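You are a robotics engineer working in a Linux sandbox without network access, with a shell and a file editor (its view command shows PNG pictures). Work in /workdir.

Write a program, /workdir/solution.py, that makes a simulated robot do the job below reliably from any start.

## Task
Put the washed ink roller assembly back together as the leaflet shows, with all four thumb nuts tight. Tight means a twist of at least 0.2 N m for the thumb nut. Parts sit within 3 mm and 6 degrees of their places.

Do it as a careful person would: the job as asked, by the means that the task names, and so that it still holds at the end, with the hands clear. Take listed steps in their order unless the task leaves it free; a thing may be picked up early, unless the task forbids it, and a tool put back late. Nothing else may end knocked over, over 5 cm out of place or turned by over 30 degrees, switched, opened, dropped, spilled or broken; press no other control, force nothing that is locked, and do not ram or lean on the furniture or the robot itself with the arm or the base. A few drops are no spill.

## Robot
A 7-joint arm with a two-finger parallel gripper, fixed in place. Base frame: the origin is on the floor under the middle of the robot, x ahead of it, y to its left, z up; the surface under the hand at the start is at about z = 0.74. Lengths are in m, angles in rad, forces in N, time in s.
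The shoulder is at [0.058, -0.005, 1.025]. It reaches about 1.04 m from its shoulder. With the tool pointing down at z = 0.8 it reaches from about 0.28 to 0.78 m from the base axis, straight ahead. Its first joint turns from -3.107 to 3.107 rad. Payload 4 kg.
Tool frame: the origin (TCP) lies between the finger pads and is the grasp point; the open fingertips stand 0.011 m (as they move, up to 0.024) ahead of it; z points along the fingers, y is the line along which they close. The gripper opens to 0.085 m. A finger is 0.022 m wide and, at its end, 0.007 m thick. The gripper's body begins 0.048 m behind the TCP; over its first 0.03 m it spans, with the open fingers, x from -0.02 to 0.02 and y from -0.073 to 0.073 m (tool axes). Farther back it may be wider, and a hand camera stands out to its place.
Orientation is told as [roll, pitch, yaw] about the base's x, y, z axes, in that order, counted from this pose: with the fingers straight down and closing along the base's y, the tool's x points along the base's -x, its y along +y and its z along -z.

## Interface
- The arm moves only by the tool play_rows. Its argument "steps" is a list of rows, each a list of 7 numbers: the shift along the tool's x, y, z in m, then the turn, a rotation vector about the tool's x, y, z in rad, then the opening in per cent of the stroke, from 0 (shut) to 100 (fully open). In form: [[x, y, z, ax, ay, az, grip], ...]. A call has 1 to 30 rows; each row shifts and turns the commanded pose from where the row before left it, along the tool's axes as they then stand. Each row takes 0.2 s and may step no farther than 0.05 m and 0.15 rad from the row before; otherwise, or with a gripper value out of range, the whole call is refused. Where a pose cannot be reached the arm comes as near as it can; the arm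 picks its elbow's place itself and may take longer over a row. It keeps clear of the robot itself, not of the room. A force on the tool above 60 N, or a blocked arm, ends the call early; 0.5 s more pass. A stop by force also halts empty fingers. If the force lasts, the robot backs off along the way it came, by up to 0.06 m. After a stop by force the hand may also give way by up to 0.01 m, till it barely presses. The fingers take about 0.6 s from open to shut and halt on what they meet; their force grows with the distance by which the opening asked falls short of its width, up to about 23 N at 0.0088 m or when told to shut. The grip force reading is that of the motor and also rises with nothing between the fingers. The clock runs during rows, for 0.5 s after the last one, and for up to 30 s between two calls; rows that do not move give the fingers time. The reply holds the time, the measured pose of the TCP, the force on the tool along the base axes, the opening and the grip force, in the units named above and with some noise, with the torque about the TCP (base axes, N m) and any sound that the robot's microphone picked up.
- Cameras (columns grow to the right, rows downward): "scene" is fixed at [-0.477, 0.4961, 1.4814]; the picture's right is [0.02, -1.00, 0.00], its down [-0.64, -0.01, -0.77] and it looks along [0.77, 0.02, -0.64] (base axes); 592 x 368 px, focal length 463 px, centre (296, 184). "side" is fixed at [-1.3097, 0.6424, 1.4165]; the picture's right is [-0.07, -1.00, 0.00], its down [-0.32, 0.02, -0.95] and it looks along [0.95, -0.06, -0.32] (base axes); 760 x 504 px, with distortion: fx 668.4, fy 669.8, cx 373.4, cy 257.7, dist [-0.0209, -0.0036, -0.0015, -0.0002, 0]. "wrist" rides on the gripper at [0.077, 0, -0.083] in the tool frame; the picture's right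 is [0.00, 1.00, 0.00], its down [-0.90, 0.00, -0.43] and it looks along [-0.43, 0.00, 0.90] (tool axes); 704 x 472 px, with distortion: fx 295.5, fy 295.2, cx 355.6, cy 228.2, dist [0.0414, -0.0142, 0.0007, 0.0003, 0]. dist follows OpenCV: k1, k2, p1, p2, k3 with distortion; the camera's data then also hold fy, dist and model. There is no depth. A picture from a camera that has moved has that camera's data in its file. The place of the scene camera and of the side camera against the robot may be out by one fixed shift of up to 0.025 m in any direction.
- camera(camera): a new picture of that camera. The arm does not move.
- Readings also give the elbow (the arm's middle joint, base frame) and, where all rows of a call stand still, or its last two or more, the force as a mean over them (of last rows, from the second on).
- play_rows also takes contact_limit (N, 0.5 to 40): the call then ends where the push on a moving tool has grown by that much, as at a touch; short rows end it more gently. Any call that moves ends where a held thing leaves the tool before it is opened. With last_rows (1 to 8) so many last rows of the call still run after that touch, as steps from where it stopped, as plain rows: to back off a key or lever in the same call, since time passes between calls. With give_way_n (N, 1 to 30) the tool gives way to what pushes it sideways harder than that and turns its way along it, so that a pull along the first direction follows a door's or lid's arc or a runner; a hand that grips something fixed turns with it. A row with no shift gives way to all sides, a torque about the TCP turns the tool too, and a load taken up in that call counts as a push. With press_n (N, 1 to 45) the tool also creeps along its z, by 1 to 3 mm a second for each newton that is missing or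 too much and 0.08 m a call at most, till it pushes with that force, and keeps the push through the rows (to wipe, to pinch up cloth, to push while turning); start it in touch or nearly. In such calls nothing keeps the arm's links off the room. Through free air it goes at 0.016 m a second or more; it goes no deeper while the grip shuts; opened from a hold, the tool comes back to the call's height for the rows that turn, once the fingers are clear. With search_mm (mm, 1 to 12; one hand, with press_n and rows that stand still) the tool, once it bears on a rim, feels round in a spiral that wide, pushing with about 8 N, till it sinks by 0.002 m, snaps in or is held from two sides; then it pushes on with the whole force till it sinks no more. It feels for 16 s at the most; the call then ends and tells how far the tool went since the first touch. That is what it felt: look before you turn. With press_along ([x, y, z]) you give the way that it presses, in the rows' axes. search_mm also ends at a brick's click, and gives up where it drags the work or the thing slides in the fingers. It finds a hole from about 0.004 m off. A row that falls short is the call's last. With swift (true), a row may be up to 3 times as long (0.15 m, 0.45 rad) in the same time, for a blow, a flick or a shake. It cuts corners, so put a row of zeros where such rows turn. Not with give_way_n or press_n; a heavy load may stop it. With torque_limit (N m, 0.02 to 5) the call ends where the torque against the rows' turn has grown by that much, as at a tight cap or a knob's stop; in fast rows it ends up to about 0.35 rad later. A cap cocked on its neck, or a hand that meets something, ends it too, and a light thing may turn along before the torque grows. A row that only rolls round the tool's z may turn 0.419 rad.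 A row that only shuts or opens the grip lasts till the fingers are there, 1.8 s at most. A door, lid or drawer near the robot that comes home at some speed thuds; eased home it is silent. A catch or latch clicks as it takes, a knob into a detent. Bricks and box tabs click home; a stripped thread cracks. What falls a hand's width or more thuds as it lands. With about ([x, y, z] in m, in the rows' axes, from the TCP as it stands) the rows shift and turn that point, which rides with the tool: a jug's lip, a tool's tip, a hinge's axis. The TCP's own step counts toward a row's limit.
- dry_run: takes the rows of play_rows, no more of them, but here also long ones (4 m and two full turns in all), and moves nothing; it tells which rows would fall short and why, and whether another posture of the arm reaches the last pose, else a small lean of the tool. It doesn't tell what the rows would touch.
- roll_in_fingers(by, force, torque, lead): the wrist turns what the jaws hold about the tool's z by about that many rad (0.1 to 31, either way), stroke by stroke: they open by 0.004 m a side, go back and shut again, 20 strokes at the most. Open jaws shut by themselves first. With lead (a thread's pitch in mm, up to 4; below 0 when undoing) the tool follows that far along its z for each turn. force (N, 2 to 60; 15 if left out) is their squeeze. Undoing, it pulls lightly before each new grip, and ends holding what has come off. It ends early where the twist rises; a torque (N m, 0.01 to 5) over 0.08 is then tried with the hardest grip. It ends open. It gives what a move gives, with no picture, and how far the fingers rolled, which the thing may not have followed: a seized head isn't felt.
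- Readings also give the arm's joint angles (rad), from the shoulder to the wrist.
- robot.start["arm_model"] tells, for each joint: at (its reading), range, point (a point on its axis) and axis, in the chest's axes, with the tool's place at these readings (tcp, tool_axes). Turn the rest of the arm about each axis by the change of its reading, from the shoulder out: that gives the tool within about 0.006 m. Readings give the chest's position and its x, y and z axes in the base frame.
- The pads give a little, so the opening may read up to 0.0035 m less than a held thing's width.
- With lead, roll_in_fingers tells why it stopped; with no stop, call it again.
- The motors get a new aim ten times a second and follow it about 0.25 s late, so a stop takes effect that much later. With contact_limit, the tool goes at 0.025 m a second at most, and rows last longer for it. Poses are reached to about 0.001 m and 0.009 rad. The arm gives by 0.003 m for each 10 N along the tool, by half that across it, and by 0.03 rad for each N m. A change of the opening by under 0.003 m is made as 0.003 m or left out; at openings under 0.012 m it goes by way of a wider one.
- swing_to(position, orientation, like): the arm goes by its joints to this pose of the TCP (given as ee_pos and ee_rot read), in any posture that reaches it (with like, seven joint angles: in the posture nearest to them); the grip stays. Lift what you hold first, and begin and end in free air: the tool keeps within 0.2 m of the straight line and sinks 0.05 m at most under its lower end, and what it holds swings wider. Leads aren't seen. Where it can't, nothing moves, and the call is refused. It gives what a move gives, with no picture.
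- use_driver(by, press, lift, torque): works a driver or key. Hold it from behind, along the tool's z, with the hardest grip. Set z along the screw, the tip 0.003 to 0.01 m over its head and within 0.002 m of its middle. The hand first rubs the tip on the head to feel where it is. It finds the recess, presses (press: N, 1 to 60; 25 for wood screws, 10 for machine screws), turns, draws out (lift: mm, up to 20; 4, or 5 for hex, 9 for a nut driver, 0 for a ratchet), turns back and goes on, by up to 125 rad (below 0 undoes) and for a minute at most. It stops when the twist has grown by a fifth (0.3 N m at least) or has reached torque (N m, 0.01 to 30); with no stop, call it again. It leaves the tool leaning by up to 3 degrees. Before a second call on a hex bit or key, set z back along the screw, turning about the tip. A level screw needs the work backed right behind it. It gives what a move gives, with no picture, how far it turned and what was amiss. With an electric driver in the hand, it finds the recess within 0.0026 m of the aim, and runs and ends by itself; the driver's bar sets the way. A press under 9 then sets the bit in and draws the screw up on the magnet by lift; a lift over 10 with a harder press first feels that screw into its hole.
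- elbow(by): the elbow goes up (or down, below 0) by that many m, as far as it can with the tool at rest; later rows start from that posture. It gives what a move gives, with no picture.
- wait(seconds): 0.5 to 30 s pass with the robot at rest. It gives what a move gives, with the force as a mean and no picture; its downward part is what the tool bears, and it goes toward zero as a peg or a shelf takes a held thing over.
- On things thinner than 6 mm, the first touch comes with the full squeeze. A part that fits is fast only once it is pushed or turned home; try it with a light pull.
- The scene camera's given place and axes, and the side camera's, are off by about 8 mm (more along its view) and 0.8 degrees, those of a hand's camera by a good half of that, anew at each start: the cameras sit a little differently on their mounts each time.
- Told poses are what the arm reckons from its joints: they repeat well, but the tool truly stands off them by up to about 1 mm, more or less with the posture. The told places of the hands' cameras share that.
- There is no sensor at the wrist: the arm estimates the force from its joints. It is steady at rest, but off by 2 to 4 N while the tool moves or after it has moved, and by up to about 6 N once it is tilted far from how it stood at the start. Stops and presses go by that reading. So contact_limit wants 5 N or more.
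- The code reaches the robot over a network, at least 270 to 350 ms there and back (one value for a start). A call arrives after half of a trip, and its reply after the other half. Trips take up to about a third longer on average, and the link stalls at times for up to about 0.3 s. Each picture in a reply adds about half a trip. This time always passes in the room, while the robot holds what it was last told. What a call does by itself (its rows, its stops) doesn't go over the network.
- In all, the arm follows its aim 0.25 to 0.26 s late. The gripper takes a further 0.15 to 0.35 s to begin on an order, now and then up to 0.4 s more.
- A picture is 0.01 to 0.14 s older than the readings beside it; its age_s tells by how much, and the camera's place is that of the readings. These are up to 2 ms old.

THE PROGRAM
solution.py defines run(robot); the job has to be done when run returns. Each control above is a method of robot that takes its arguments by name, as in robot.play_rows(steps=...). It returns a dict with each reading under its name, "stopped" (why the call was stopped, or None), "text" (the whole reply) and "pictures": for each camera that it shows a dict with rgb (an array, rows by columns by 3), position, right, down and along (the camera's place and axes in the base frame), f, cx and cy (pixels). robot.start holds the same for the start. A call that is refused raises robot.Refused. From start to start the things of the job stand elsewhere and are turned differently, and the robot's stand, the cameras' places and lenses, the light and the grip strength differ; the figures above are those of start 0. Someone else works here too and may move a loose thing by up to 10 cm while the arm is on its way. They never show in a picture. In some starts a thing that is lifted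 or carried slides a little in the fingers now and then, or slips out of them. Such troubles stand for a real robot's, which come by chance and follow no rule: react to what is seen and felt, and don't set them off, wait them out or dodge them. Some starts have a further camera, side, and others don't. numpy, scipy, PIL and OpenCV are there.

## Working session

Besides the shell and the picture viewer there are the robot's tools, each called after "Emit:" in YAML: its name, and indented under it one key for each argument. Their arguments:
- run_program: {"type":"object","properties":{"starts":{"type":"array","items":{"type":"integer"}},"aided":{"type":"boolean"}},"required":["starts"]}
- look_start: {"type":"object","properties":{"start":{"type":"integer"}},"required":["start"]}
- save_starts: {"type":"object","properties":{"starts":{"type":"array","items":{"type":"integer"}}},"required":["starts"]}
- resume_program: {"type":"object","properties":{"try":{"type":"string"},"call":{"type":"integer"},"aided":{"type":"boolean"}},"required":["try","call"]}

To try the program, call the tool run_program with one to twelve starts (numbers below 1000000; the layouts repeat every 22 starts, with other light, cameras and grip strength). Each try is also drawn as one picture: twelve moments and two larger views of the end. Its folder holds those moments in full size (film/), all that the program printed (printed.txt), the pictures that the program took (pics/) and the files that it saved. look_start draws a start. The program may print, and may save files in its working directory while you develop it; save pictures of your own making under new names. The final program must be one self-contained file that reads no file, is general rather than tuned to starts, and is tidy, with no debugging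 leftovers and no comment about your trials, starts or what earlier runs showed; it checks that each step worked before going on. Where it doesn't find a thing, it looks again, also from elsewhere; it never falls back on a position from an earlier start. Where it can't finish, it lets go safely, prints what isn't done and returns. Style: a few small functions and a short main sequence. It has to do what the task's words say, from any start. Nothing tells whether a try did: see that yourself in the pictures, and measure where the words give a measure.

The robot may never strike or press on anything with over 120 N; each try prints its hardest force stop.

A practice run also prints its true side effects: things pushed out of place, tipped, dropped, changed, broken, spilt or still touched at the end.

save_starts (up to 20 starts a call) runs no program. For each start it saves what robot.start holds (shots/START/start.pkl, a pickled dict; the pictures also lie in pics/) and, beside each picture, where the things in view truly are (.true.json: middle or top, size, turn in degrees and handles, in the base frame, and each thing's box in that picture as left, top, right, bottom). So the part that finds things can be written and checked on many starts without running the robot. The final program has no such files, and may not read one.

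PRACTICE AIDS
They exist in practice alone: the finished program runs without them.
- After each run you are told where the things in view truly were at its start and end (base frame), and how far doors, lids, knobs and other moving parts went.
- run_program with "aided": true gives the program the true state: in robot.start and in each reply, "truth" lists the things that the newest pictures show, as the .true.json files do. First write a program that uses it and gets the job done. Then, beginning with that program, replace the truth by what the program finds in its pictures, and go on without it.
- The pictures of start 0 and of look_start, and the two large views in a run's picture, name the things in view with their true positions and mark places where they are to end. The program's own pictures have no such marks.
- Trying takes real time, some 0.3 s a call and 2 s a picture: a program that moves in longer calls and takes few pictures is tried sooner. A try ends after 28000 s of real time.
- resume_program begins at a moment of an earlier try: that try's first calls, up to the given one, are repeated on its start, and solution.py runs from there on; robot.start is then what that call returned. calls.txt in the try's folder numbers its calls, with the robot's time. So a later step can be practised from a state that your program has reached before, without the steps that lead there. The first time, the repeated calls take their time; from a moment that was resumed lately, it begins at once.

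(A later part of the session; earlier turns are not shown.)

Emit:
run_program:
  starts: [117,215,221,214,228,229,233,232,231,225,212,217]

```text
start 117: the program ran to its end; ended at 1607 s after 607 calls; force stops 0; side effects: none; picture: runs/027_start117/film.png
truly, at the start (base frame, m): roller frame middle [0.449, 0.452, 0.789], turned -44.0 degrees; drip pan middle [0.377, 0.299, 0.748], turned -163.0 degrees; bronze bearing middle [0.156, 0.581, 0.758], turned -72.0 degrees; bronze bearing middle [0.265, 0.447, 0.758], turned -90.0 degrees; nylon bearing middle [0.442, 0.611, 0.758], turned -111.0 degrees; nylon bearing middle [0.213, 0.618, 0.758], turned 61.0 degrees; bronze bearing middle [0.262, 0.568, 0.758], turned -28.0 degrees; bronze bearing middle [0.233, 0.484, 0.758], turned 111.0 degrees; rubber roller middle [0.561, 0.223, 0.769], turned -24.0 degrees; copper roller middle [0.592, 0.292, 0.769], turned -24.0 degrees; rubber roller middle [0.531, 0.155, 0.769], turned -24.0 degrees; keeper bar middle [0.044, 0.732, 0.745], turned -134.0 degrees; keeper bar middle [0.259, 0.775, 0.745], turned 122.0 degrees; thumb nut middle [0.328, 0.59, 0.747], turned 114.0 degrees; thumb nut middle [0.141, 0.518, 0.747], turned -20.0 degrees; thumb nut middle [0.647, 0.049, 0.747], turned 78.0 degrees
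truly, at the end (base frame, m): roller frame middle [0.449, 0.452, 0.789], turned -44.0 degrees; drip pan middle [0.449, 0.45, 0.762], turned -44.0 degrees; bronze bearing middle [0.377, 0.482, 0.799], turned -45.0 degrees; bronze bearing middle [0.521, 0.422, 0.799], turned -44.0 degrees; nylon bearing middle [0.501, 0.401, 0.799], turned -44.0 degrees; nylon bearing middle [0.398, 0.502, 0.799], turned -44.0 degrees; bronze bearing middle [0.418, 0.523, 0.799], turned -44.0 degrees; bronze bearing middle [0.48, 0.381, 0.799], turned 136.0 degrees; rubber roller middle [0.469, 0.473, 0.792], turned 136.0 degrees; copper roller middle [0.45, 0.452, 0.81], turned 136.0 degrees; rubber roller middle [0.43, 0.431, 0.792], turned 136.0 degrees; keeper bar middle [0.398, 0.502, 0.822], turned 136.0 degrees; keeper bar middle [0.501, 0.401, 0.822], turned 136.0 degrees; thumb nut middle [0.539, 0.441, 0.834], turned 49.0 degrees; thumb nut middle [0.461, 0.361, 0.834], turned -86.0 degrees; thumb nut middle [0.437, 0.542, 0.834], turned 79.0 degrees
things 19 clock 1607 cpu 55 rss 440

start 215: the program ran to its end; ended at 3168 s after 1199 calls; force stops 0; side effects: none; picture: runs/027_start215/film.png
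truly, at the start (base frame, m): roller frame middle [0.414, 0.389, 0.789], turned -31.0 degrees; drip pan middle [0.364, 0.203, 0.748], turned 125.0 degrees; bronze bearing middle [0.307, 0.306, 0.758], turned 27.0 degrees; bronze bearing middle [0.212, 0.512, 0.758], turned 116.0 degrees; nylon bearing middle [0.188, 0.6, 0.758], turned -40.0 degrees; nylon bearing middle [0.28, 0.596, 0.758], turned -40.0 degrees; bronze bearing middle [0.267, 0.455, 0.758], turned -109.0 degrees; bronze bearing middle [0.104, 0.448, 0.758], turned -134.0 degrees; rubber roller middle [0.594, 0.17, 0.769], turned -57.0 degrees; copper roller middle [0.657, 0.21, 0.769], turned -57.0 degrees; rubber roller middle [0.531, 0.13, 0.769], turned -57.0 degrees; keeper bar middle [0.317, 0.552, 0.745], turned 153.0 degrees; keeper bar middle [0.284, 0.726, 0.745], turned -146.0 degrees; thumb nut middle [0.109, 0.527, 0.747], turned -99.0 degrees; thumb nut middle [0.122, 0.784, 0.747], turned -138.0 degrees; thumb nut middle [0.661, -0.028, 0.747], turned -147.0 degrees
truly, at the end (base frame, m): roller frame middle [0.414, 0.389, 0.789], turned -31.0 degrees; drip pan middle [0.415, 0.39, 0.762], turned 149.0 degrees; bronze bearing middle [0.337, 0.401, 0.799], turned -31.0 degrees; bronze bearing middle [0.461, 0.327, 0.799], turned 149.0 degrees; nylon bearing middle [0.477, 0.353, 0.799], turned -31.0 degrees; nylon bearing middle [0.353, 0.426, 0.799], turned -31.0 degrees; bronze bearing middle [0.367, 0.451, 0.799], turned -31.0 degrees; bronze bearing middle [0.491, 0.377, 0.799], turned 149.0 degrees; rubber roller middle [0.399, 0.364, 0.792], turned -31.0 degrees; copper roller middle [0.414, 0.39, 0.81], turned -31.0 degrees; rubber roller middle [0.428, 0.415, 0.792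], turned -31.0 degrees; keeper bar middle [0.353, 0.427, 0.822], turned 149.0 degrees; keeper bar middle [0.477, 0.353, 0.822], turned 149.0 degrees; thumb nut middle [0.324, 0.378, 0.834], turned -141.0 degrees; thumb nut middle [0.122, 0.784, 0.747], turned -138.0 degrees; thumb nut middle [0.381, 0.474, 0.834], turned -104.0 degrees
the thumb nut slipped out of the fingers; trying again
no thumb nut was found; trying again
no thumb nut was found; trying again
no thumb nut was found; trying again
no thumb nut was found; trying again
no thumb nut was found; trying again
no thumb nut was found; trying again
no thumb nut was found; trying again
no thumb nut was found; trying again
no thumb nut was found; trying again
no thumb nut was found; trying again
Stopped, as the thumb nut could not be fitted. Not fitted: thumb nut.
things 18 clock 3168 cpu 635 rss 521

start 221: the program ran to its end; ended at 1595 s after 638 calls; force stops 0; side effects: none; picture: runs/027_start221/film.png
truly, at the start (base frame, m): roller frame middle [0.325, 0.434, 0.789], turned -43.0 degrees; drip pan middle [0.296, 0.236, 0.748], turned -149.0 degrees; bronze bearing middle [0.174, 0.313, 0.758], turned -54.0 degrees; bronze bearing middle [0.243, 0.549, 0.758], turned -5.0 degrees; nylon bearing middle [0.18, 0.418, 0.758], turned -95.0 degrees; nylon bearing middle [0.126, 0.572, 0.758], turned 174.0 degrees; bronze bearing middle [0.143, 0.388, 0.758], turned -90.0 degrees; bronze bearing middle [0.186, 0.575, 0.758], turned 40.0 degrees; rubber roller middle [0.48, 0.193, 0.769], turned -55.0 degrees; copper roller middle [0.541, 0.236, 0.769], turned -55.0 degrees; rubber roller middle [0.419, 0.15, 0.769], turned -55.0 degrees; keeper bar middle [0.055, 0.713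, 0.745], turned -155.0 degrees; keeper bar middle [0.033, 0.574, 0.745], turned -136.0 degrees; thumb nut middle [-0.083, 0.661, 0.747], turned 82.0 degrees; thumb nut middle [-0.054, 0.553, 0.747], turned -37.0 degrees; thumb nut middle [0.535, 0.034, 0.747], turned 128.0 degrees
truly, at the end (base frame, m): roller frame middle [0.325, 0.434, 0.789], turned -43.0 degrees; drip pan middle [0.326, 0.434, 0.762], turned -42.0 degrees; bronze bearing middle [0.292, 0.504, 0.799], turned -43.0 degrees; bronze bearing middle [0.398, 0.406, 0.799], turned -43.0 degrees; nylon bearing middle [0.378, 0.385, 0.799], turned -43.0 degrees; nylon bearing middle [0.272, 0.483, 0.799], turned 137.0 degrees; bronze bearing middle [0.359, 0.364, 0.799], turned -43.0 degrees; bronze bearing middle [0.252, 0.462, 0.799], turned -43.0 degrees; rubber roller middle [0.346, 0.455, 0.792], turned 137.0 degrees; copper roller middle [0.325, 0.434, 0.81], turned 137.0 degrees; rubber roller middle [0.306, 0.412, 0.792], turned 137.0 degrees; keeper bar middle [0.273, 0.483, 0.822], turned 137.0 degrees; keeper bar middle [0.379, 0.385, 0.822], turned 137.0 degrees; thumb nut middle [0.311, 0.524, 0.834], turned 17.0 degrees; thumb nut middle [0.416, 0.426, 0.834], turned -134.0 degrees; thumb nut middle [0.34, 0.344, 0.834], turned 149.0 degrees
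the bronze bearing could not be gripped; trying again
things 19 clock 1595 cpu 66 rss 438

start 214: the program ran to its end; ended at 1934 s after 697 calls; force stops 0; side effects: none; picture: runs/027_start214/film.png
truly, at the start (base frame, m): roller frame middle [0.419, 0.42, 0.789], turned -45.0 degrees; drip pan middle [0.311, 0.274, 0.748], turned 104.0 degrees; bronze bearing middle [0.151, 0.452, 0.758], turned -22.0 degrees; bronze bearing middle [0.27, 0.527, 0.758], turned -158.0 degrees; nylon bearing middle [0.032, 0.761, 0.758], turned 33.0 degrees; nylon bearing middle [0.038, 0.626, 0.758], turned 90.0 degrees; bronze bearing middle [0.058, 0.556, 0.758], turned -96.0 degrees; bronze bearing middle [0.193, 0.64, 0.758], turned 166.0 degrees; rubber roller middle [0.52, 0.186, 0.769], turned -57.0 degrees; copper roller middle [0.583, 0.227, 0.769], turned -57.0 degrees; rubber roller middle [0.457, 0.146, 0.769], turned -57.0 degrees; keeper bar middle [0.235, 0.561, 0.745], turned -47.0 degrees; keeper bar middle [0.179, 0.396, 0.745], turned 123.0 degrees; thumb nut middle [0.251, 0.76, 0.747], turned 77.0 degrees; thumb nut middle [0.314, 0.718, 0.747], turned -105.0 degrees; thumb nut middle [0.44, 0.043, 0.747], turned 90.0 degrees
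truly, at the end (base frame, m): roller frame middle [0.419, 0.42, 0.789], turned -45.0 degrees; drip pan middle [0.42, 0.42, 0.762], turned 133.0 degrees; bronze bearing middle [0.449, 0.348, 0.799], turned -46.0 degrees; bronze bearing middle [0.491, 0.389, 0.799], turned 134.0 degrees; nylon bearing middle [0.369, 0.472, 0.799], turned -46.0 degrees; nylon bearing middle [0.47, 0.369, 0.799], turned -46.0 degrees; bronze bearing middle [0.348, 0.451, 0.799], turned 135.0 degrees; bronze bearing middle [0.39, 0.492, 0.799], turned 134.0 degrees; rubber roller middle [0.441, 0.44, 0.792], turned 134.0 degrees; copper roller middle [0.42, 0.42, 0.81], turned 134.0 degrees; rubber roller middle [0.398, 0.4, 0.792], turned 134.0 degrees; keeper bar middle [0.47, 0.369, 0.822], turned -45.0 degrees; keeper bar middle [0.369, 0.472, 0.822], turned 135.0 degrees; thumb nut middle [0.409, 0.511, 0.834], turned 14.0 degrees; thumb nut middle [0.51, 0.408, 0.834], turned 17.0 degrees; thumb nut middle [0.43, 0.33, 0.834], turned 78.0 degrees
things 19 clock 1934 cpu 223 rss 482

start 228: the program ran to its end; ended at 1714 s after 699 calls; force stops 0; side effects: none; picture: runs/027_start228/film.png
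truly, at the start (base frame, m): roller frame middle [0.42, 0.36, 0.789], turned -48.0 degrees; drip pan middle [0.229, 0.287, 0.748], turned 138.0 degrees; bronze bearing middle [0.303, 0.472, 0.758], turned -56.0 degrees; bronze bearing middle [0.025, 0.583, 0.758], turned 129.0 degrees; nylon bearing middle [0.133, 0.37, 0.758], turned -75.0 degrees; nylon bearing middle [-0.043, 0.572, 0.758], turned -51.0 degrees; bronze bearing middle [0.092, 0.541, 0.758], turned -1.0 degrees; bronze bearing middle [0.041, 0.518, 0.758], turned -122.0 degrees; rubber roller middle [0.522, 0.11, 0.769], turned -28.0 degrees; copper roller middle [0.557, 0.176, 0.769], turned -28.0 degrees; rubber roller middle [0.486, 0.044, 0.769], turned -28.0 degrees; keeper bar middle [0.206, 0.586, 0.745], turned -30.0 degrees; keeper bar middle [0.297, 0.737, 0.745], turned 6.0 degrees; thumb nut middle [0.254, 0.45, 0.747], turned -146.0 degrees; thumb nut middle [0.208, 0.399, 0.747], turned -159.0 degrees; thumb nut middle [0.629, -0.094, 0.747], turned -14.0 degrees
truly, at the end (base frame, m): roller frame middle [0.42, 0.36, 0.789], turned -48.0 degrees; drip pan middle [0.421, 0.361, 0.762], turned 132.0 degrees; bronze bearing middle [0.491, 0.326, 0.799], turned -48.0 degrees; bronze bearing middle [0.35, 0.394, 0.799], turned 132.0 degrees; nylon bearing middle [0.469, 0.307, 0.799], turned -48.0 degrees; nylon bearing middle [0.372, 0.414, 0.799], turned -48.0 degrees; bronze bearing middle [0.447, 0.287, 0.799], turned -48.0 degrees; bronze bearing middle [0.393, 0.433, 0.799], turned 132.0 degrees; rubber roller middle [0.442, 0.38, 0.792], turned 132.0 degrees; copper roller middle [0.42, 0.361, 0.81], turned 132.0 degrees; rubber roller middle [0.399, 0.34, 0.792], turned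 132.0 degrees; keeper bar middle [0.469, 0.307, 0.822], turned -47.0 degrees; keeper bar middle [0.372, 0.413, 0.822], turned -48.0 degrees; thumb nut middle [0.51, 0.345, 0.834], turned 161.0 degrees; thumb nut middle [0.427, 0.269, 0.834], turned 144.0 degrees; thumb nut middle [0.33, 0.376, 0.834], turned 22.0 degrees
things 19 clock 1714 cpu 58 rss 438

start 229: the program ran to its end; ended at 1996 s after 742 calls; force stops 0; side effects: none; picture: runs/027_start229/film.png
truly, at the start (base frame, m): roller frame middle [0.557, 0.122, 0.789], turned -83.0 degrees; drip pan middle [0.369, 0.054, 0.748], turned 67.0 degrees; bronze bearing middle [0.49, 0.364, 0.758], turned 0.0 degrees; bronze bearing middle [0.462, 0.558, 0.758], turned 77.0 degrees; nylon bearing middle [0.422, 0.305, 0.758], turned -23.0 degrees; nylon bearing middle [0.428, 0.361, 0.758], turned -176.0 degrees; bronze bearing middle [0.556, 0.555, 0.758], turned -48.0 degrees; bronze bearing middle [0.353, 0.392, 0.758], turned -95.0 degrees; rubber roller middle [0.51, -0.121, 0.769], turned -85.0 degrees; copper roller middle [0.585, -0.115, 0.769], turned -85.0 degrees; rubber roller middle [0.436, -0.127, 0.769], turned -85.0 degrees; keeper bar middle [0.618, 0.365, 0.745], turned 6.0 degrees; keeper bar middle [0.608, 0.47, 0.745], turned -94.0 degrees; thumb nut middle [0.434, 0.2, 0.747], turned 129.0 degrees; thumb nut middle [0.37, 0.301, 0.747], turned 170.0 degrees; thumb nut middle [0.703, -0.273, 0.747], turned -55.0 degrees
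truly, at the end (base frame, m): roller frame middle [0.557, 0.122, 0.789], turned -83.0 degrees; drip pan middle [0.557, 0.123, 0.762], turned 97.0 degrees; bronze bearing middle [0.595, 0.053, 0.799], turned -83.0 degrees; bronze bearing middle [0.52, 0.19, 0.799], turned -83.0 degrees; nylon bearing middle [0.566, 0.05, 0.799], turned -83.0 degrees; nylon bearing middle [0.549, 0.194, 0.799], turned 97.0 degrees; bronze bearing middle [0.578, 0.197, 0.799], turned -83.0 degrees; bronze bearing middle [0.537, 0.047, 0.799], turned -83.0 degrees; rubber roller middle [0.586, 0.125, 0.792], turned 97.0 degrees; copper roller middle [0.558, 0.122, 0.81], turned 97.0 degrees; rubber roller middle [0.529, 0.119, 0.792], turned 97.0 degrees; keeper bar middle [0.566, 0.051, 0.822], turned -83.0 degrees; keeper bar middle [0.549, 0.194, 0.822], turned -83.0 degrees; thumb nut middle [0.622, 0.057, 0.834], turned 60.0 degrees; thumb nut middle [0.511, 0.043, 0.834], turned 98.0 degrees; thumb nut middle [0.493, 0.186, 0.834], turned -37.0 degrees
things 19 clock 1996 cpu 272 rss 513

start 233: the program ran to its end; ended at 1645 s after 649 calls; force stops 0; side effects: none; picture: runs/027_start233/film.png
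truly, at the start (base frame, m): roller frame middle [0.354, 0.472, 0.789], turned -50.0 degrees; drip pan middle [0.303, 0.288, 0.748], turned 12.0 degrees; bronze bearing middle [0.474, 0.518, 0.758], turned 166.0 degrees; bronze bearing middle [0.237, 0.598, 0.758], turned -92.0 degrees; nylon bearing middle [0.35, 0.839, 0.758], turned -47.0 degrees; nylon bearing middle [0.167, 0.511, 0.758], turned -93.0 degrees; bronze bearing middle [0.103, 0.686, 0.758], turned -19.0 degrees; bronze bearing middle [0.277, 0.379, 0.758], turned 128.0 degrees; rubber roller middle [0.524, 0.26, 0.769], turned -59.0 degrees; copper roller middle [0.588, 0.299, 0.769], turned -59.0 degrees; rubber roller middle [0.46, 0.222, 0.769], turned -59.0 degrees; keeper bar middle [0.127, 0.627, 0.745], turned 138.0 degrees; keeper bar middle [0.082, 0.517, 0.745], turned 51.0 degrees; thumb nut middle [-0.02, 0.733, 0.747], turned -160.0 degrees; thumb nut middle [0.087, 0.808, 0.747], turned 108.0 degrees; thumb nut middle [0.406, 0.143, 0.747], turned -109.0 degrees
truly, at the end (base frame, m): roller frame middle [0.354, 0.472, 0.789], turned -50.0 degrees; drip pan middle [0.354, 0.471, 0.762], turned 130.0 degrees; bronze bearing middle [0.378, 0.398, 0.799], turned -50.0 degrees; bronze bearing middle [0.329, 0.546, 0.799], turned -50.0 degrees; nylon bearing middle [0.307, 0.527, 0.799], turned -50.0 degrees; nylon bearing middle [0.4, 0.418, 0.799], turned -50.0 degrees; bronze bearing middle [0.285, 0.508, 0.799], turned -50.0 degrees; bronze bearing middle [0.423, 0.436, 0.799], turned 130.0 degrees; rubber roller middle [0.376, 0.491, 0.792], turned 130.0 degrees; copper roller middle [0.354, 0.473, 0.81], turned 131.0 degrees; rubber roller middle [0.331, 0.454, 0.792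], turned 130.0 degrees; keeper bar middle [0.4, 0.416, 0.822], turned 130.0 degrees; keeper bar middle [0.307, 0.528, 0.822], turned -49.0 degrees; thumb nut middle [0.264, 0.49, 0.834], turned 147.0 degrees; thumb nut middle [0.358, 0.381, 0.834], turned 89.0 degrees; thumb nut middle [0.443, 0.453, 0.834], turned -125.0 degrees
things 19 clock 1645 cpu 70 rss 440

start 232: the program ran to its end; ended at 91 s after 46 calls; force stops 0; side effects: none; picture: runs/027_start232/film.png
truly, at the start (base frame, m): roller frame middle [0.397, 0.475, 0.789], turned -43.0 degrees; drip pan middle [0.245, 0.428, 0.748], turned -59.0 degrees; bronze bearing middle [0.351, 0.315, 0.758], turned 72.0 degrees; bronze bearing middle [0.016, 0.748, 0.758], turned 7.0 degrees; nylon bearing middle [0.334, 0.71, 0.758], turned 102.0 degrees; nylon bearing middle [0.014, 0.684, 0.758], turned -166.0 degrees; bronze bearing middle [0.171, 0.477, 0.758], turned -65.0 degrees; bronze bearing middle [0.075, 0.655, 0.758], turned -164.0 degrees; rubber roller middle [0.546, 0.301, 0.769], turned -47.0 degrees; copper roller middle [0.601, 0.352, 0.769], turned -47.0 degrees; rubber roller middle [0.491, 0.25, 0.769], turned -47.0 degrees; keeper bar middle [0.198, 0.608, 0.745], turned 45.0 degrees; keeper bar middle [0.268, 0.649, 0.745], turned 81.0 degrees; thumb nut middle [0.155, 0.542, 0.747], turned -141.0 degrees; thumb nut middle [0.053, 0.566, 0.747], turned 69.0 degrees; thumb nut middle [0.452, 0.157, 0.747], turned 67.0 degrees
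truly, at the end (base frame, m): roller frame middle [0.397, 0.475, 0.789], turned -43.0 degrees; drip pan middle [0.245, 0.428, 0.748], turned -59.0 degrees; bronze bearing middle [0.351, 0.315, 0.758], turned 72.0 degrees; bronze bearing middle [0.016, 0.748, 0.758], turned 7.0 degrees; nylon bearing middle [0.334, 0.71, 0.758], turned 102.0 degrees; nylon bearing middle [0.014, 0.684, 0.758], turned -166.0 degrees; bronze bearing middle [0.171, 0.477, 0.758], turned -65.0 degrees; bronze bearing middle [0.075, 0.655, 0.758], turned -164.0 degrees; rubber roller middle [0.546, 0.301, 0.769], turned -47.0 degrees; copper roller middle [0.601, 0.352, 0.769], turned -47.0 degrees; rubber roller middle [0.491, 0.25, 0.769], turned -47.0 degrees; keeper bar middle [0.198, 0.608, 0.745], turned 45.0 degrees; keeper bar middle [0.268, 0.649, 0.745], turned 81.0 degrees; thumb nut middle [0.155, 0.542, 0.747], turned -141.0 degrees; thumb nut middle [0.053, 0.566, 0.747], turned 69.0 degrees; thumb nut middle [0.452, 0.157, 0.747], turned 67.0 degrees
Stopped, as the frame and the leaflet were not found. Not fitted: drip pan, bronze bearing, bronze bearing, bronze bearing, bronze bearing, nylon bearing, nylon bearing, rubber roller, rubber roller, copper roller, keeper bar, keeper bar, thumb nut, thumb nut, thumb nut, thumb nut.
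things 1 clock 91 cpu 10 rss 209

start 231: the program ran to its end; ended at 1927 s after 719 calls; force stops 0; side effects: none; picture: runs/027_start231/film.png
truly, at the start (base frame, m): roller frame middle [0.458, 0.555, 0.789], turned -53.0 degrees; drip pan middle [0.346, 0.439, 0.748], turned -6.0 degrees; bronze bearing middle [0.387, 0.336, 0.758], turned 150.0 degrees; bronze bearing middle [0.319, 0.673, 0.758], turned -168.0 degrees; nylon bearing middle [0.513, 0.386, 0.758], turned -148.0 degrees; nylon bearing middle [0.271, 0.815, 0.758], turned 30.0 degrees; bronze bearing middle [0.184, 0.68, 0.758], turned 39.0 degrees; bronze bearing middle [0.294, 0.59, 0.758], turned -114.0 degrees; rubber roller middle [0.656, 0.26, 0.769], turned -55.0 degrees; copper roller middle [0.717, 0.303, 0.769], turned -55.0 degrees; rubber roller middle [0.594, 0.217, 0.769], turned -55.0 degrees; keeper bar middle [0.365, 0.741, 0.745], turned 78.0 degrees; keeper bar middle [0.226, 0.531, 0.745], turned 40.0 degrees; thumb nut middle [0.244, 0.621, 0.747], turned -108.0 degrees; thumb nut middle [0.11, 0.678, 0.747], turned 2.0 degrees; thumb nut middle [0.67, 0.07, 0.747], turned 28.0 degrees
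truly, at the end (base frame, m): roller frame middle [0.458, 0.555, 0.789], turned -53.0 degrees; drip pan middle [0.457, 0.555, 0.762], turned 125.0 degrees; bronze bearing middle [0.477, 0.48, 0.799], turned 127.0 degrees; bronze bearing middle [0.438, 0.63, 0.799], turned 127.0 degrees; nylon bearing middle [0.501, 0.497, 0.799], turned 127.0 degrees; nylon bearing middle [0.415, 0.613, 0.799], turned -53.0 degrees; bronze bearing middle [0.391, 0.595, 0.799], turned -53.0 degrees; bronze bearing middle [0.524, 0.515, 0.799], turned 127.0 degrees; rubber roller middle [0.481, 0.573, 0.792], turned 127.0 degrees; copper roller middle [0.458, 0.555, 0.81], turned 127.0 degrees; rubber roller middle [0.434, 0.537, 0.792], turned 127.0 degrees; keeper bar middle [0.415, 0.614, 0.822], turned 126.0 degrees; keeper bar middle [0.501, 0.498, 0.822], turned -54.0 degrees; thumb nut middle [0.456, 0.464, 0.834], turned 170.0 degrees; thumb nut middle [0.46, 0.646, 0.834], turned -49.0 degrees; thumb nut middle [0.37, 0.579, 0.834], turned 37.0 degrees
the bronze bearing could not be gripped; trying again
things 19 clock 1927 cpu 99 rss 419

start 225: the program ran to its end; ended at 1646 s after 649 calls; force stops 0; side effects: none; picture: runs/027_start225/film.png
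truly, at the start (base frame, m): roller frame middle [0.373, 0.384, 0.789], turned -48.0 degrees; drip pan middle [0.212, 0.328, 0.748], turned 117.0 degrees; bronze bearing middle [0.157, 0.555, 0.758], turned 69.0 degrees; bronze bearing middle [0.198, 0.467, 0.758], turned -111.0 degrees; nylon bearing middle [0.055, 0.567, 0.758], turned 122.0 degrees; nylon bearing middle [0.114, 0.482, 0.758], turned -45.0 degrees; bronze bearing middle [0.311, 0.53, 0.758], turned -23.0 degrees; bronze bearing middle [0.216, 0.547, 0.758], turned -139.0 degrees; rubber roller middle [0.488, 0.182, 0.769], turned -51.0 degrees; copper roller middle [0.547, 0.229, 0.769], turned -51.0 degrees; rubber roller middle [0.43, 0.135, 0.769], turned -51.0 degrees; keeper bar middle [0.188, 0.73, 0.745], turned -39.0 degrees; keeper bar middle [0.321, 0.745, 0.745], turned 172.0 degrees; thumb nut middle [0.089, 0.52, 0.747], turned 162.0 degrees; thumb nut middle [0.151, 0.808, 0.747], turned -92.0 degrees; thumb nut middle [0.582, 0.328, 0.747], turned -155.0 degrees
truly, at the end (base frame, m): roller frame middle [0.372, 0.384, 0.789], turned -48.0 degrees; drip pan middle [0.372, 0.384, 0.762], turned 131.0 degrees; bronze bearing middle [0.303, 0.419, 0.799], turned -48.0 degrees; bronze bearing middle [0.399, 0.311, 0.799], turned 132.0 degrees; nylon bearing middle [0.324, 0.438, 0.799], turned 132.0 degrees; nylon bearing middle [0.42, 0.33, 0.799], turned -48.0 degrees; bronze bearing middle [0.442, 0.35, 0.799], turned -48.0 degrees; bronze bearing middle [0.346, 0.457, 0.799], turned 132.0 degrees; rubber roller middle [0.395, 0.404, 0.792], turned 132.0 degrees; copper roller middle [0.372, 0.384, 0.81], turned 132.0 degrees; rubber roller middle [0.351, 0.365, 0.792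], turned 132.0 degrees; keeper bar middle [0.421, 0.331, 0.822], turned -48.0 degrees; keeper bar middle [0.324, 0.439, 0.822], turned 132.0 degrees; thumb nut middle [0.379, 0.293, 0.834], turned 87.0 degrees; thumb nut middle [0.283, 0.4, 0.834], turned -135.0 degrees; thumb nut middle [0.462, 0.368, 0.834], turned -167.0 degrees
things 19 clock 1646 cpu 69 rss 446

start 212: the program ran to its end; ended at 1592 s after 630 calls; force stops 0; side effects: none; picture: runs/027_start212/film.png
truly, at the start (base frame, m): roller frame middle [0.589, 0.232, 0.789], turned -46.0 degrees; drip pan middle [0.504, 0.082, 0.748], turned 71.0 degrees; bronze bearing middle [0.437, 0.322, 0.758], turned 40.0 degrees; bronze bearing middle [0.42, 0.169, 0.758], turned 157.0 degrees; nylon bearing middle [0.394, 0.304, 0.758], turned 48.0 degrees; nylon bearing middle [0.295, 0.303, 0.758], turned 157.0 degrees; bronze bearing middle [0.501, 0.376, 0.758], turned 114.0 degrees; bronze bearing middle [0.443, 0.426, 0.758], turned 144.0 degrees; rubber roller middle [0.716, 0.031, 0.769], turned -41.0 degrees; copper roller middle [0.766, 0.088, 0.769], turned -41.0 degrees; rubber roller middle [0.667, -0.025, 0.769], turned -41.0 degrees; keeper bar middle [0.223, 0.611, 0.745], turned 5.0 degrees; keeper bar middle [0.512, 0.59, 0.745], turned 142.0 degrees; thumb nut middle [0.306, 0.426, 0.747], turned -150.0 degrees; thumb nut middle [0.358, 0.475, 0.747], turned 169.0 degrees; thumb nut middle [0.83, -0.104, 0.747], turned 160.0 degrees
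truly, at the end (base frame, m): roller frame middle [0.589, 0.232, 0.789], turned -46.0 degrees; drip pan middle [0.589, 0.233, 0.762], turned -46.0 degrees; bronze bearing middle [0.56, 0.304, 0.799], turned -46.0 degrees; bronze bearing middle [0.619, 0.16, 0.799], turned -46.0 degrees; nylon bearing middle [0.539, 0.284, 0.799], turned 134.0 degrees; nylon bearing middle [0.639, 0.18, 0.799], turned 134.0 degrees; bronze bearing middle [0.519, 0.264, 0.799], turned 134.0 degrees; bronze bearing middle [0.66, 0.2, 0.799], turned 134.0 degrees; rubber roller middle [0.569, 0.211, 0.792], turned -46.0 degrees; copper roller middle [0.589, 0.232, 0.81], turned -46.0 degrees; rubber roller middle [0.611, 0.251, 0.792], turned -46.0 degrees; keeper bar middle [0.639, 0.18, 0.822], turned -46.0 degrees; keeper bar middle [0.54, 0.284, 0.822], turned 134.0 degrees; thumb nut middle [0.599, 0.141, 0.834], turned 145.0 degrees; thumb nut middle [0.579, 0.322, 0.834], turned 129.0 degrees; thumb nut middle [0.679, 0.219, 0.834], turned 152.0 degrees
the bronze bearing could not be gripped; trying again
things 19 clock 1592 cpu 68 rss 427

start 217: the program ran to its end; ended at 1616 s after 617 calls; force stops 0; side effects: none; picture: runs/027_start217/film.png
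truly, at the start (base frame, m): roller frame middle [0.391, 0.459, 0.789], turned 64.0 degrees; drip pan middle [0.147, 0.445, 0.748], turned 116.0 degrees; bronze bearing middle [0.188, 0.6, 0.758], turned -119.0 degrees; bronze bearing middle [0.128, 0.746, 0.758], turned 108.0 degrees; nylon bearing middle [0.193, 0.533, 0.758], turned 10.0 degrees; nylon bearing middle [0.019, 0.644, 0.758], turned -92.0 degrees; bronze bearing middle [0.123, 0.659, 0.758], turned -65.0 degrees; bronze bearing middle [0.234, 0.617, 0.758], turned 106.0 degrees; rubber roller middle [0.499, 0.265, 0.769], turned -40.0 degrees; copper roller middle [0.548, 0.322, 0.769], turned -40.0 degrees; rubber roller middle [0.451, 0.207, 0.769], turned -40.0 degrees; keeper bar middle [-0.066, 0.735, 0.745], turned -3.0 degrees; keeper bar middle [0.269, 0.695, 0.745], turned 18.0 degrees; thumb nut middle [0.32, 0.786, 0.747], turned -135.0 degrees; thumb nut middle [0.314, 0.591, 0.747], turned 169.0 degrees; thumb nut middle [0.755, 0.16, 0.747], turned 155.0 degrees
truly, at the end (base frame, m): roller frame middle [0.391, 0.459, 0.789], turned 64.0 degrees; drip pan middle [0.39, 0.458, 0.762], turned 64.0 degrees; bronze bearing middle [0.333, 0.407, 0.799], turned 63.0 degrees; bronze bearing middle [0.397, 0.537, 0.799], turned 64.0 degrees; nylon bearing middle [0.359, 0.394, 0.799], turned -117.0 degrees; nylon bearing middle [0.423, 0.524, 0.799], turned 64.0 degrees; bronze bearing middle [0.449, 0.511, 0.799], turned -116.0 degrees; bronze bearing middle [0.385, 0.381, 0.799], turned 64.0 degrees; rubber roller middle [0.417, 0.447, 0.792], turned 64.0 degrees; copper roller middle [0.391, 0.459, 0.81], turned 64.0 degrees; rubber roller middle [0.365, 0.472, 0.792], turned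 64.0 degrees; keeper bar middle [0.423, 0.523, 0.822], turned -116.0 degrees; keeper bar middle [0.359, 0.394, 0.822], turned -117.0 degrees; thumb nut middle [0.367, 0.803, 0.747], turned 21.0 degrees; thumb nut middle [0.409, 0.369, 0.834], turned 63.0 degrees; thumb nut middle [0.473, 0.498, 0.834], turned 160.0 degrees
the thumb nut slipped out of the fingers; trying again
the thumb nut cannot be reached; trying again
the thumb nut cannot be reached; trying again
the thumb nut cannot be reached; trying again
the thumb nut cannot be reached; trying again
the thumb nut cannot be reached; trying again
the thumb nut cannot be reached; trying again
the thumb nut cannot be reached; trying again
the thumb nut cannot be reached; trying again
the thumb nut cannot be reached; trying again
Stopped, as the thumb nut could not be fitted. Not fitted: thumb nut.
things 18 clock 1616 cpu 78 rss 449
```

```bash
cd /workdir; ls; ls runs | tail -20; wc -l src/*
```

```text
dev
devlib.py
lib0.py
m1.py
m2.py
m3.py
meas.py
mk.py
mkres.py
montage.py
pics
runs
shots
solution.py
src
src_v1
src_v2
src_v3
src_v4
src_v5
src_v6
src_v7
src_v8
start0
t1.py
t10.py
t11.py
t12.py
t13.py
t14.py
t15.py
t16.py
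t17.py
t18.py
t19.py
t2.py
t20.py
t21.py
t22.py
t23.py
t24.py
t25.py
t26.py
t27.py
t28.py
t29.py
t3.py
t30.py
t31.py
t32.py
t33.py
t34.py
t35.py
t36.py
t37.py
t38.py
t39.py
t4.py
t40.py
t41.py
t42.py
t5.py
t6.py
t7.py
t8.py
t9.py
tmp
tools.py
tr.sh
truth.py
024_start116
024_start117
024_start118
024_start119
024_start120
024_start121
024_start130
024_start131
027_start117
027_start212
027_start214
027_start215
027_start217
027_start221
027_start225
027_start228
027_start229
027_start231
027_start232
027_start233
  280 src/a_geometry.py
  118 src/b_kinds.py
  267 src/c_vision.py
  161 src/d_motion.py
  370 src/e_bench.py
  188 src/f_plan.py
  230 src/g_job.py
 1614 total
```

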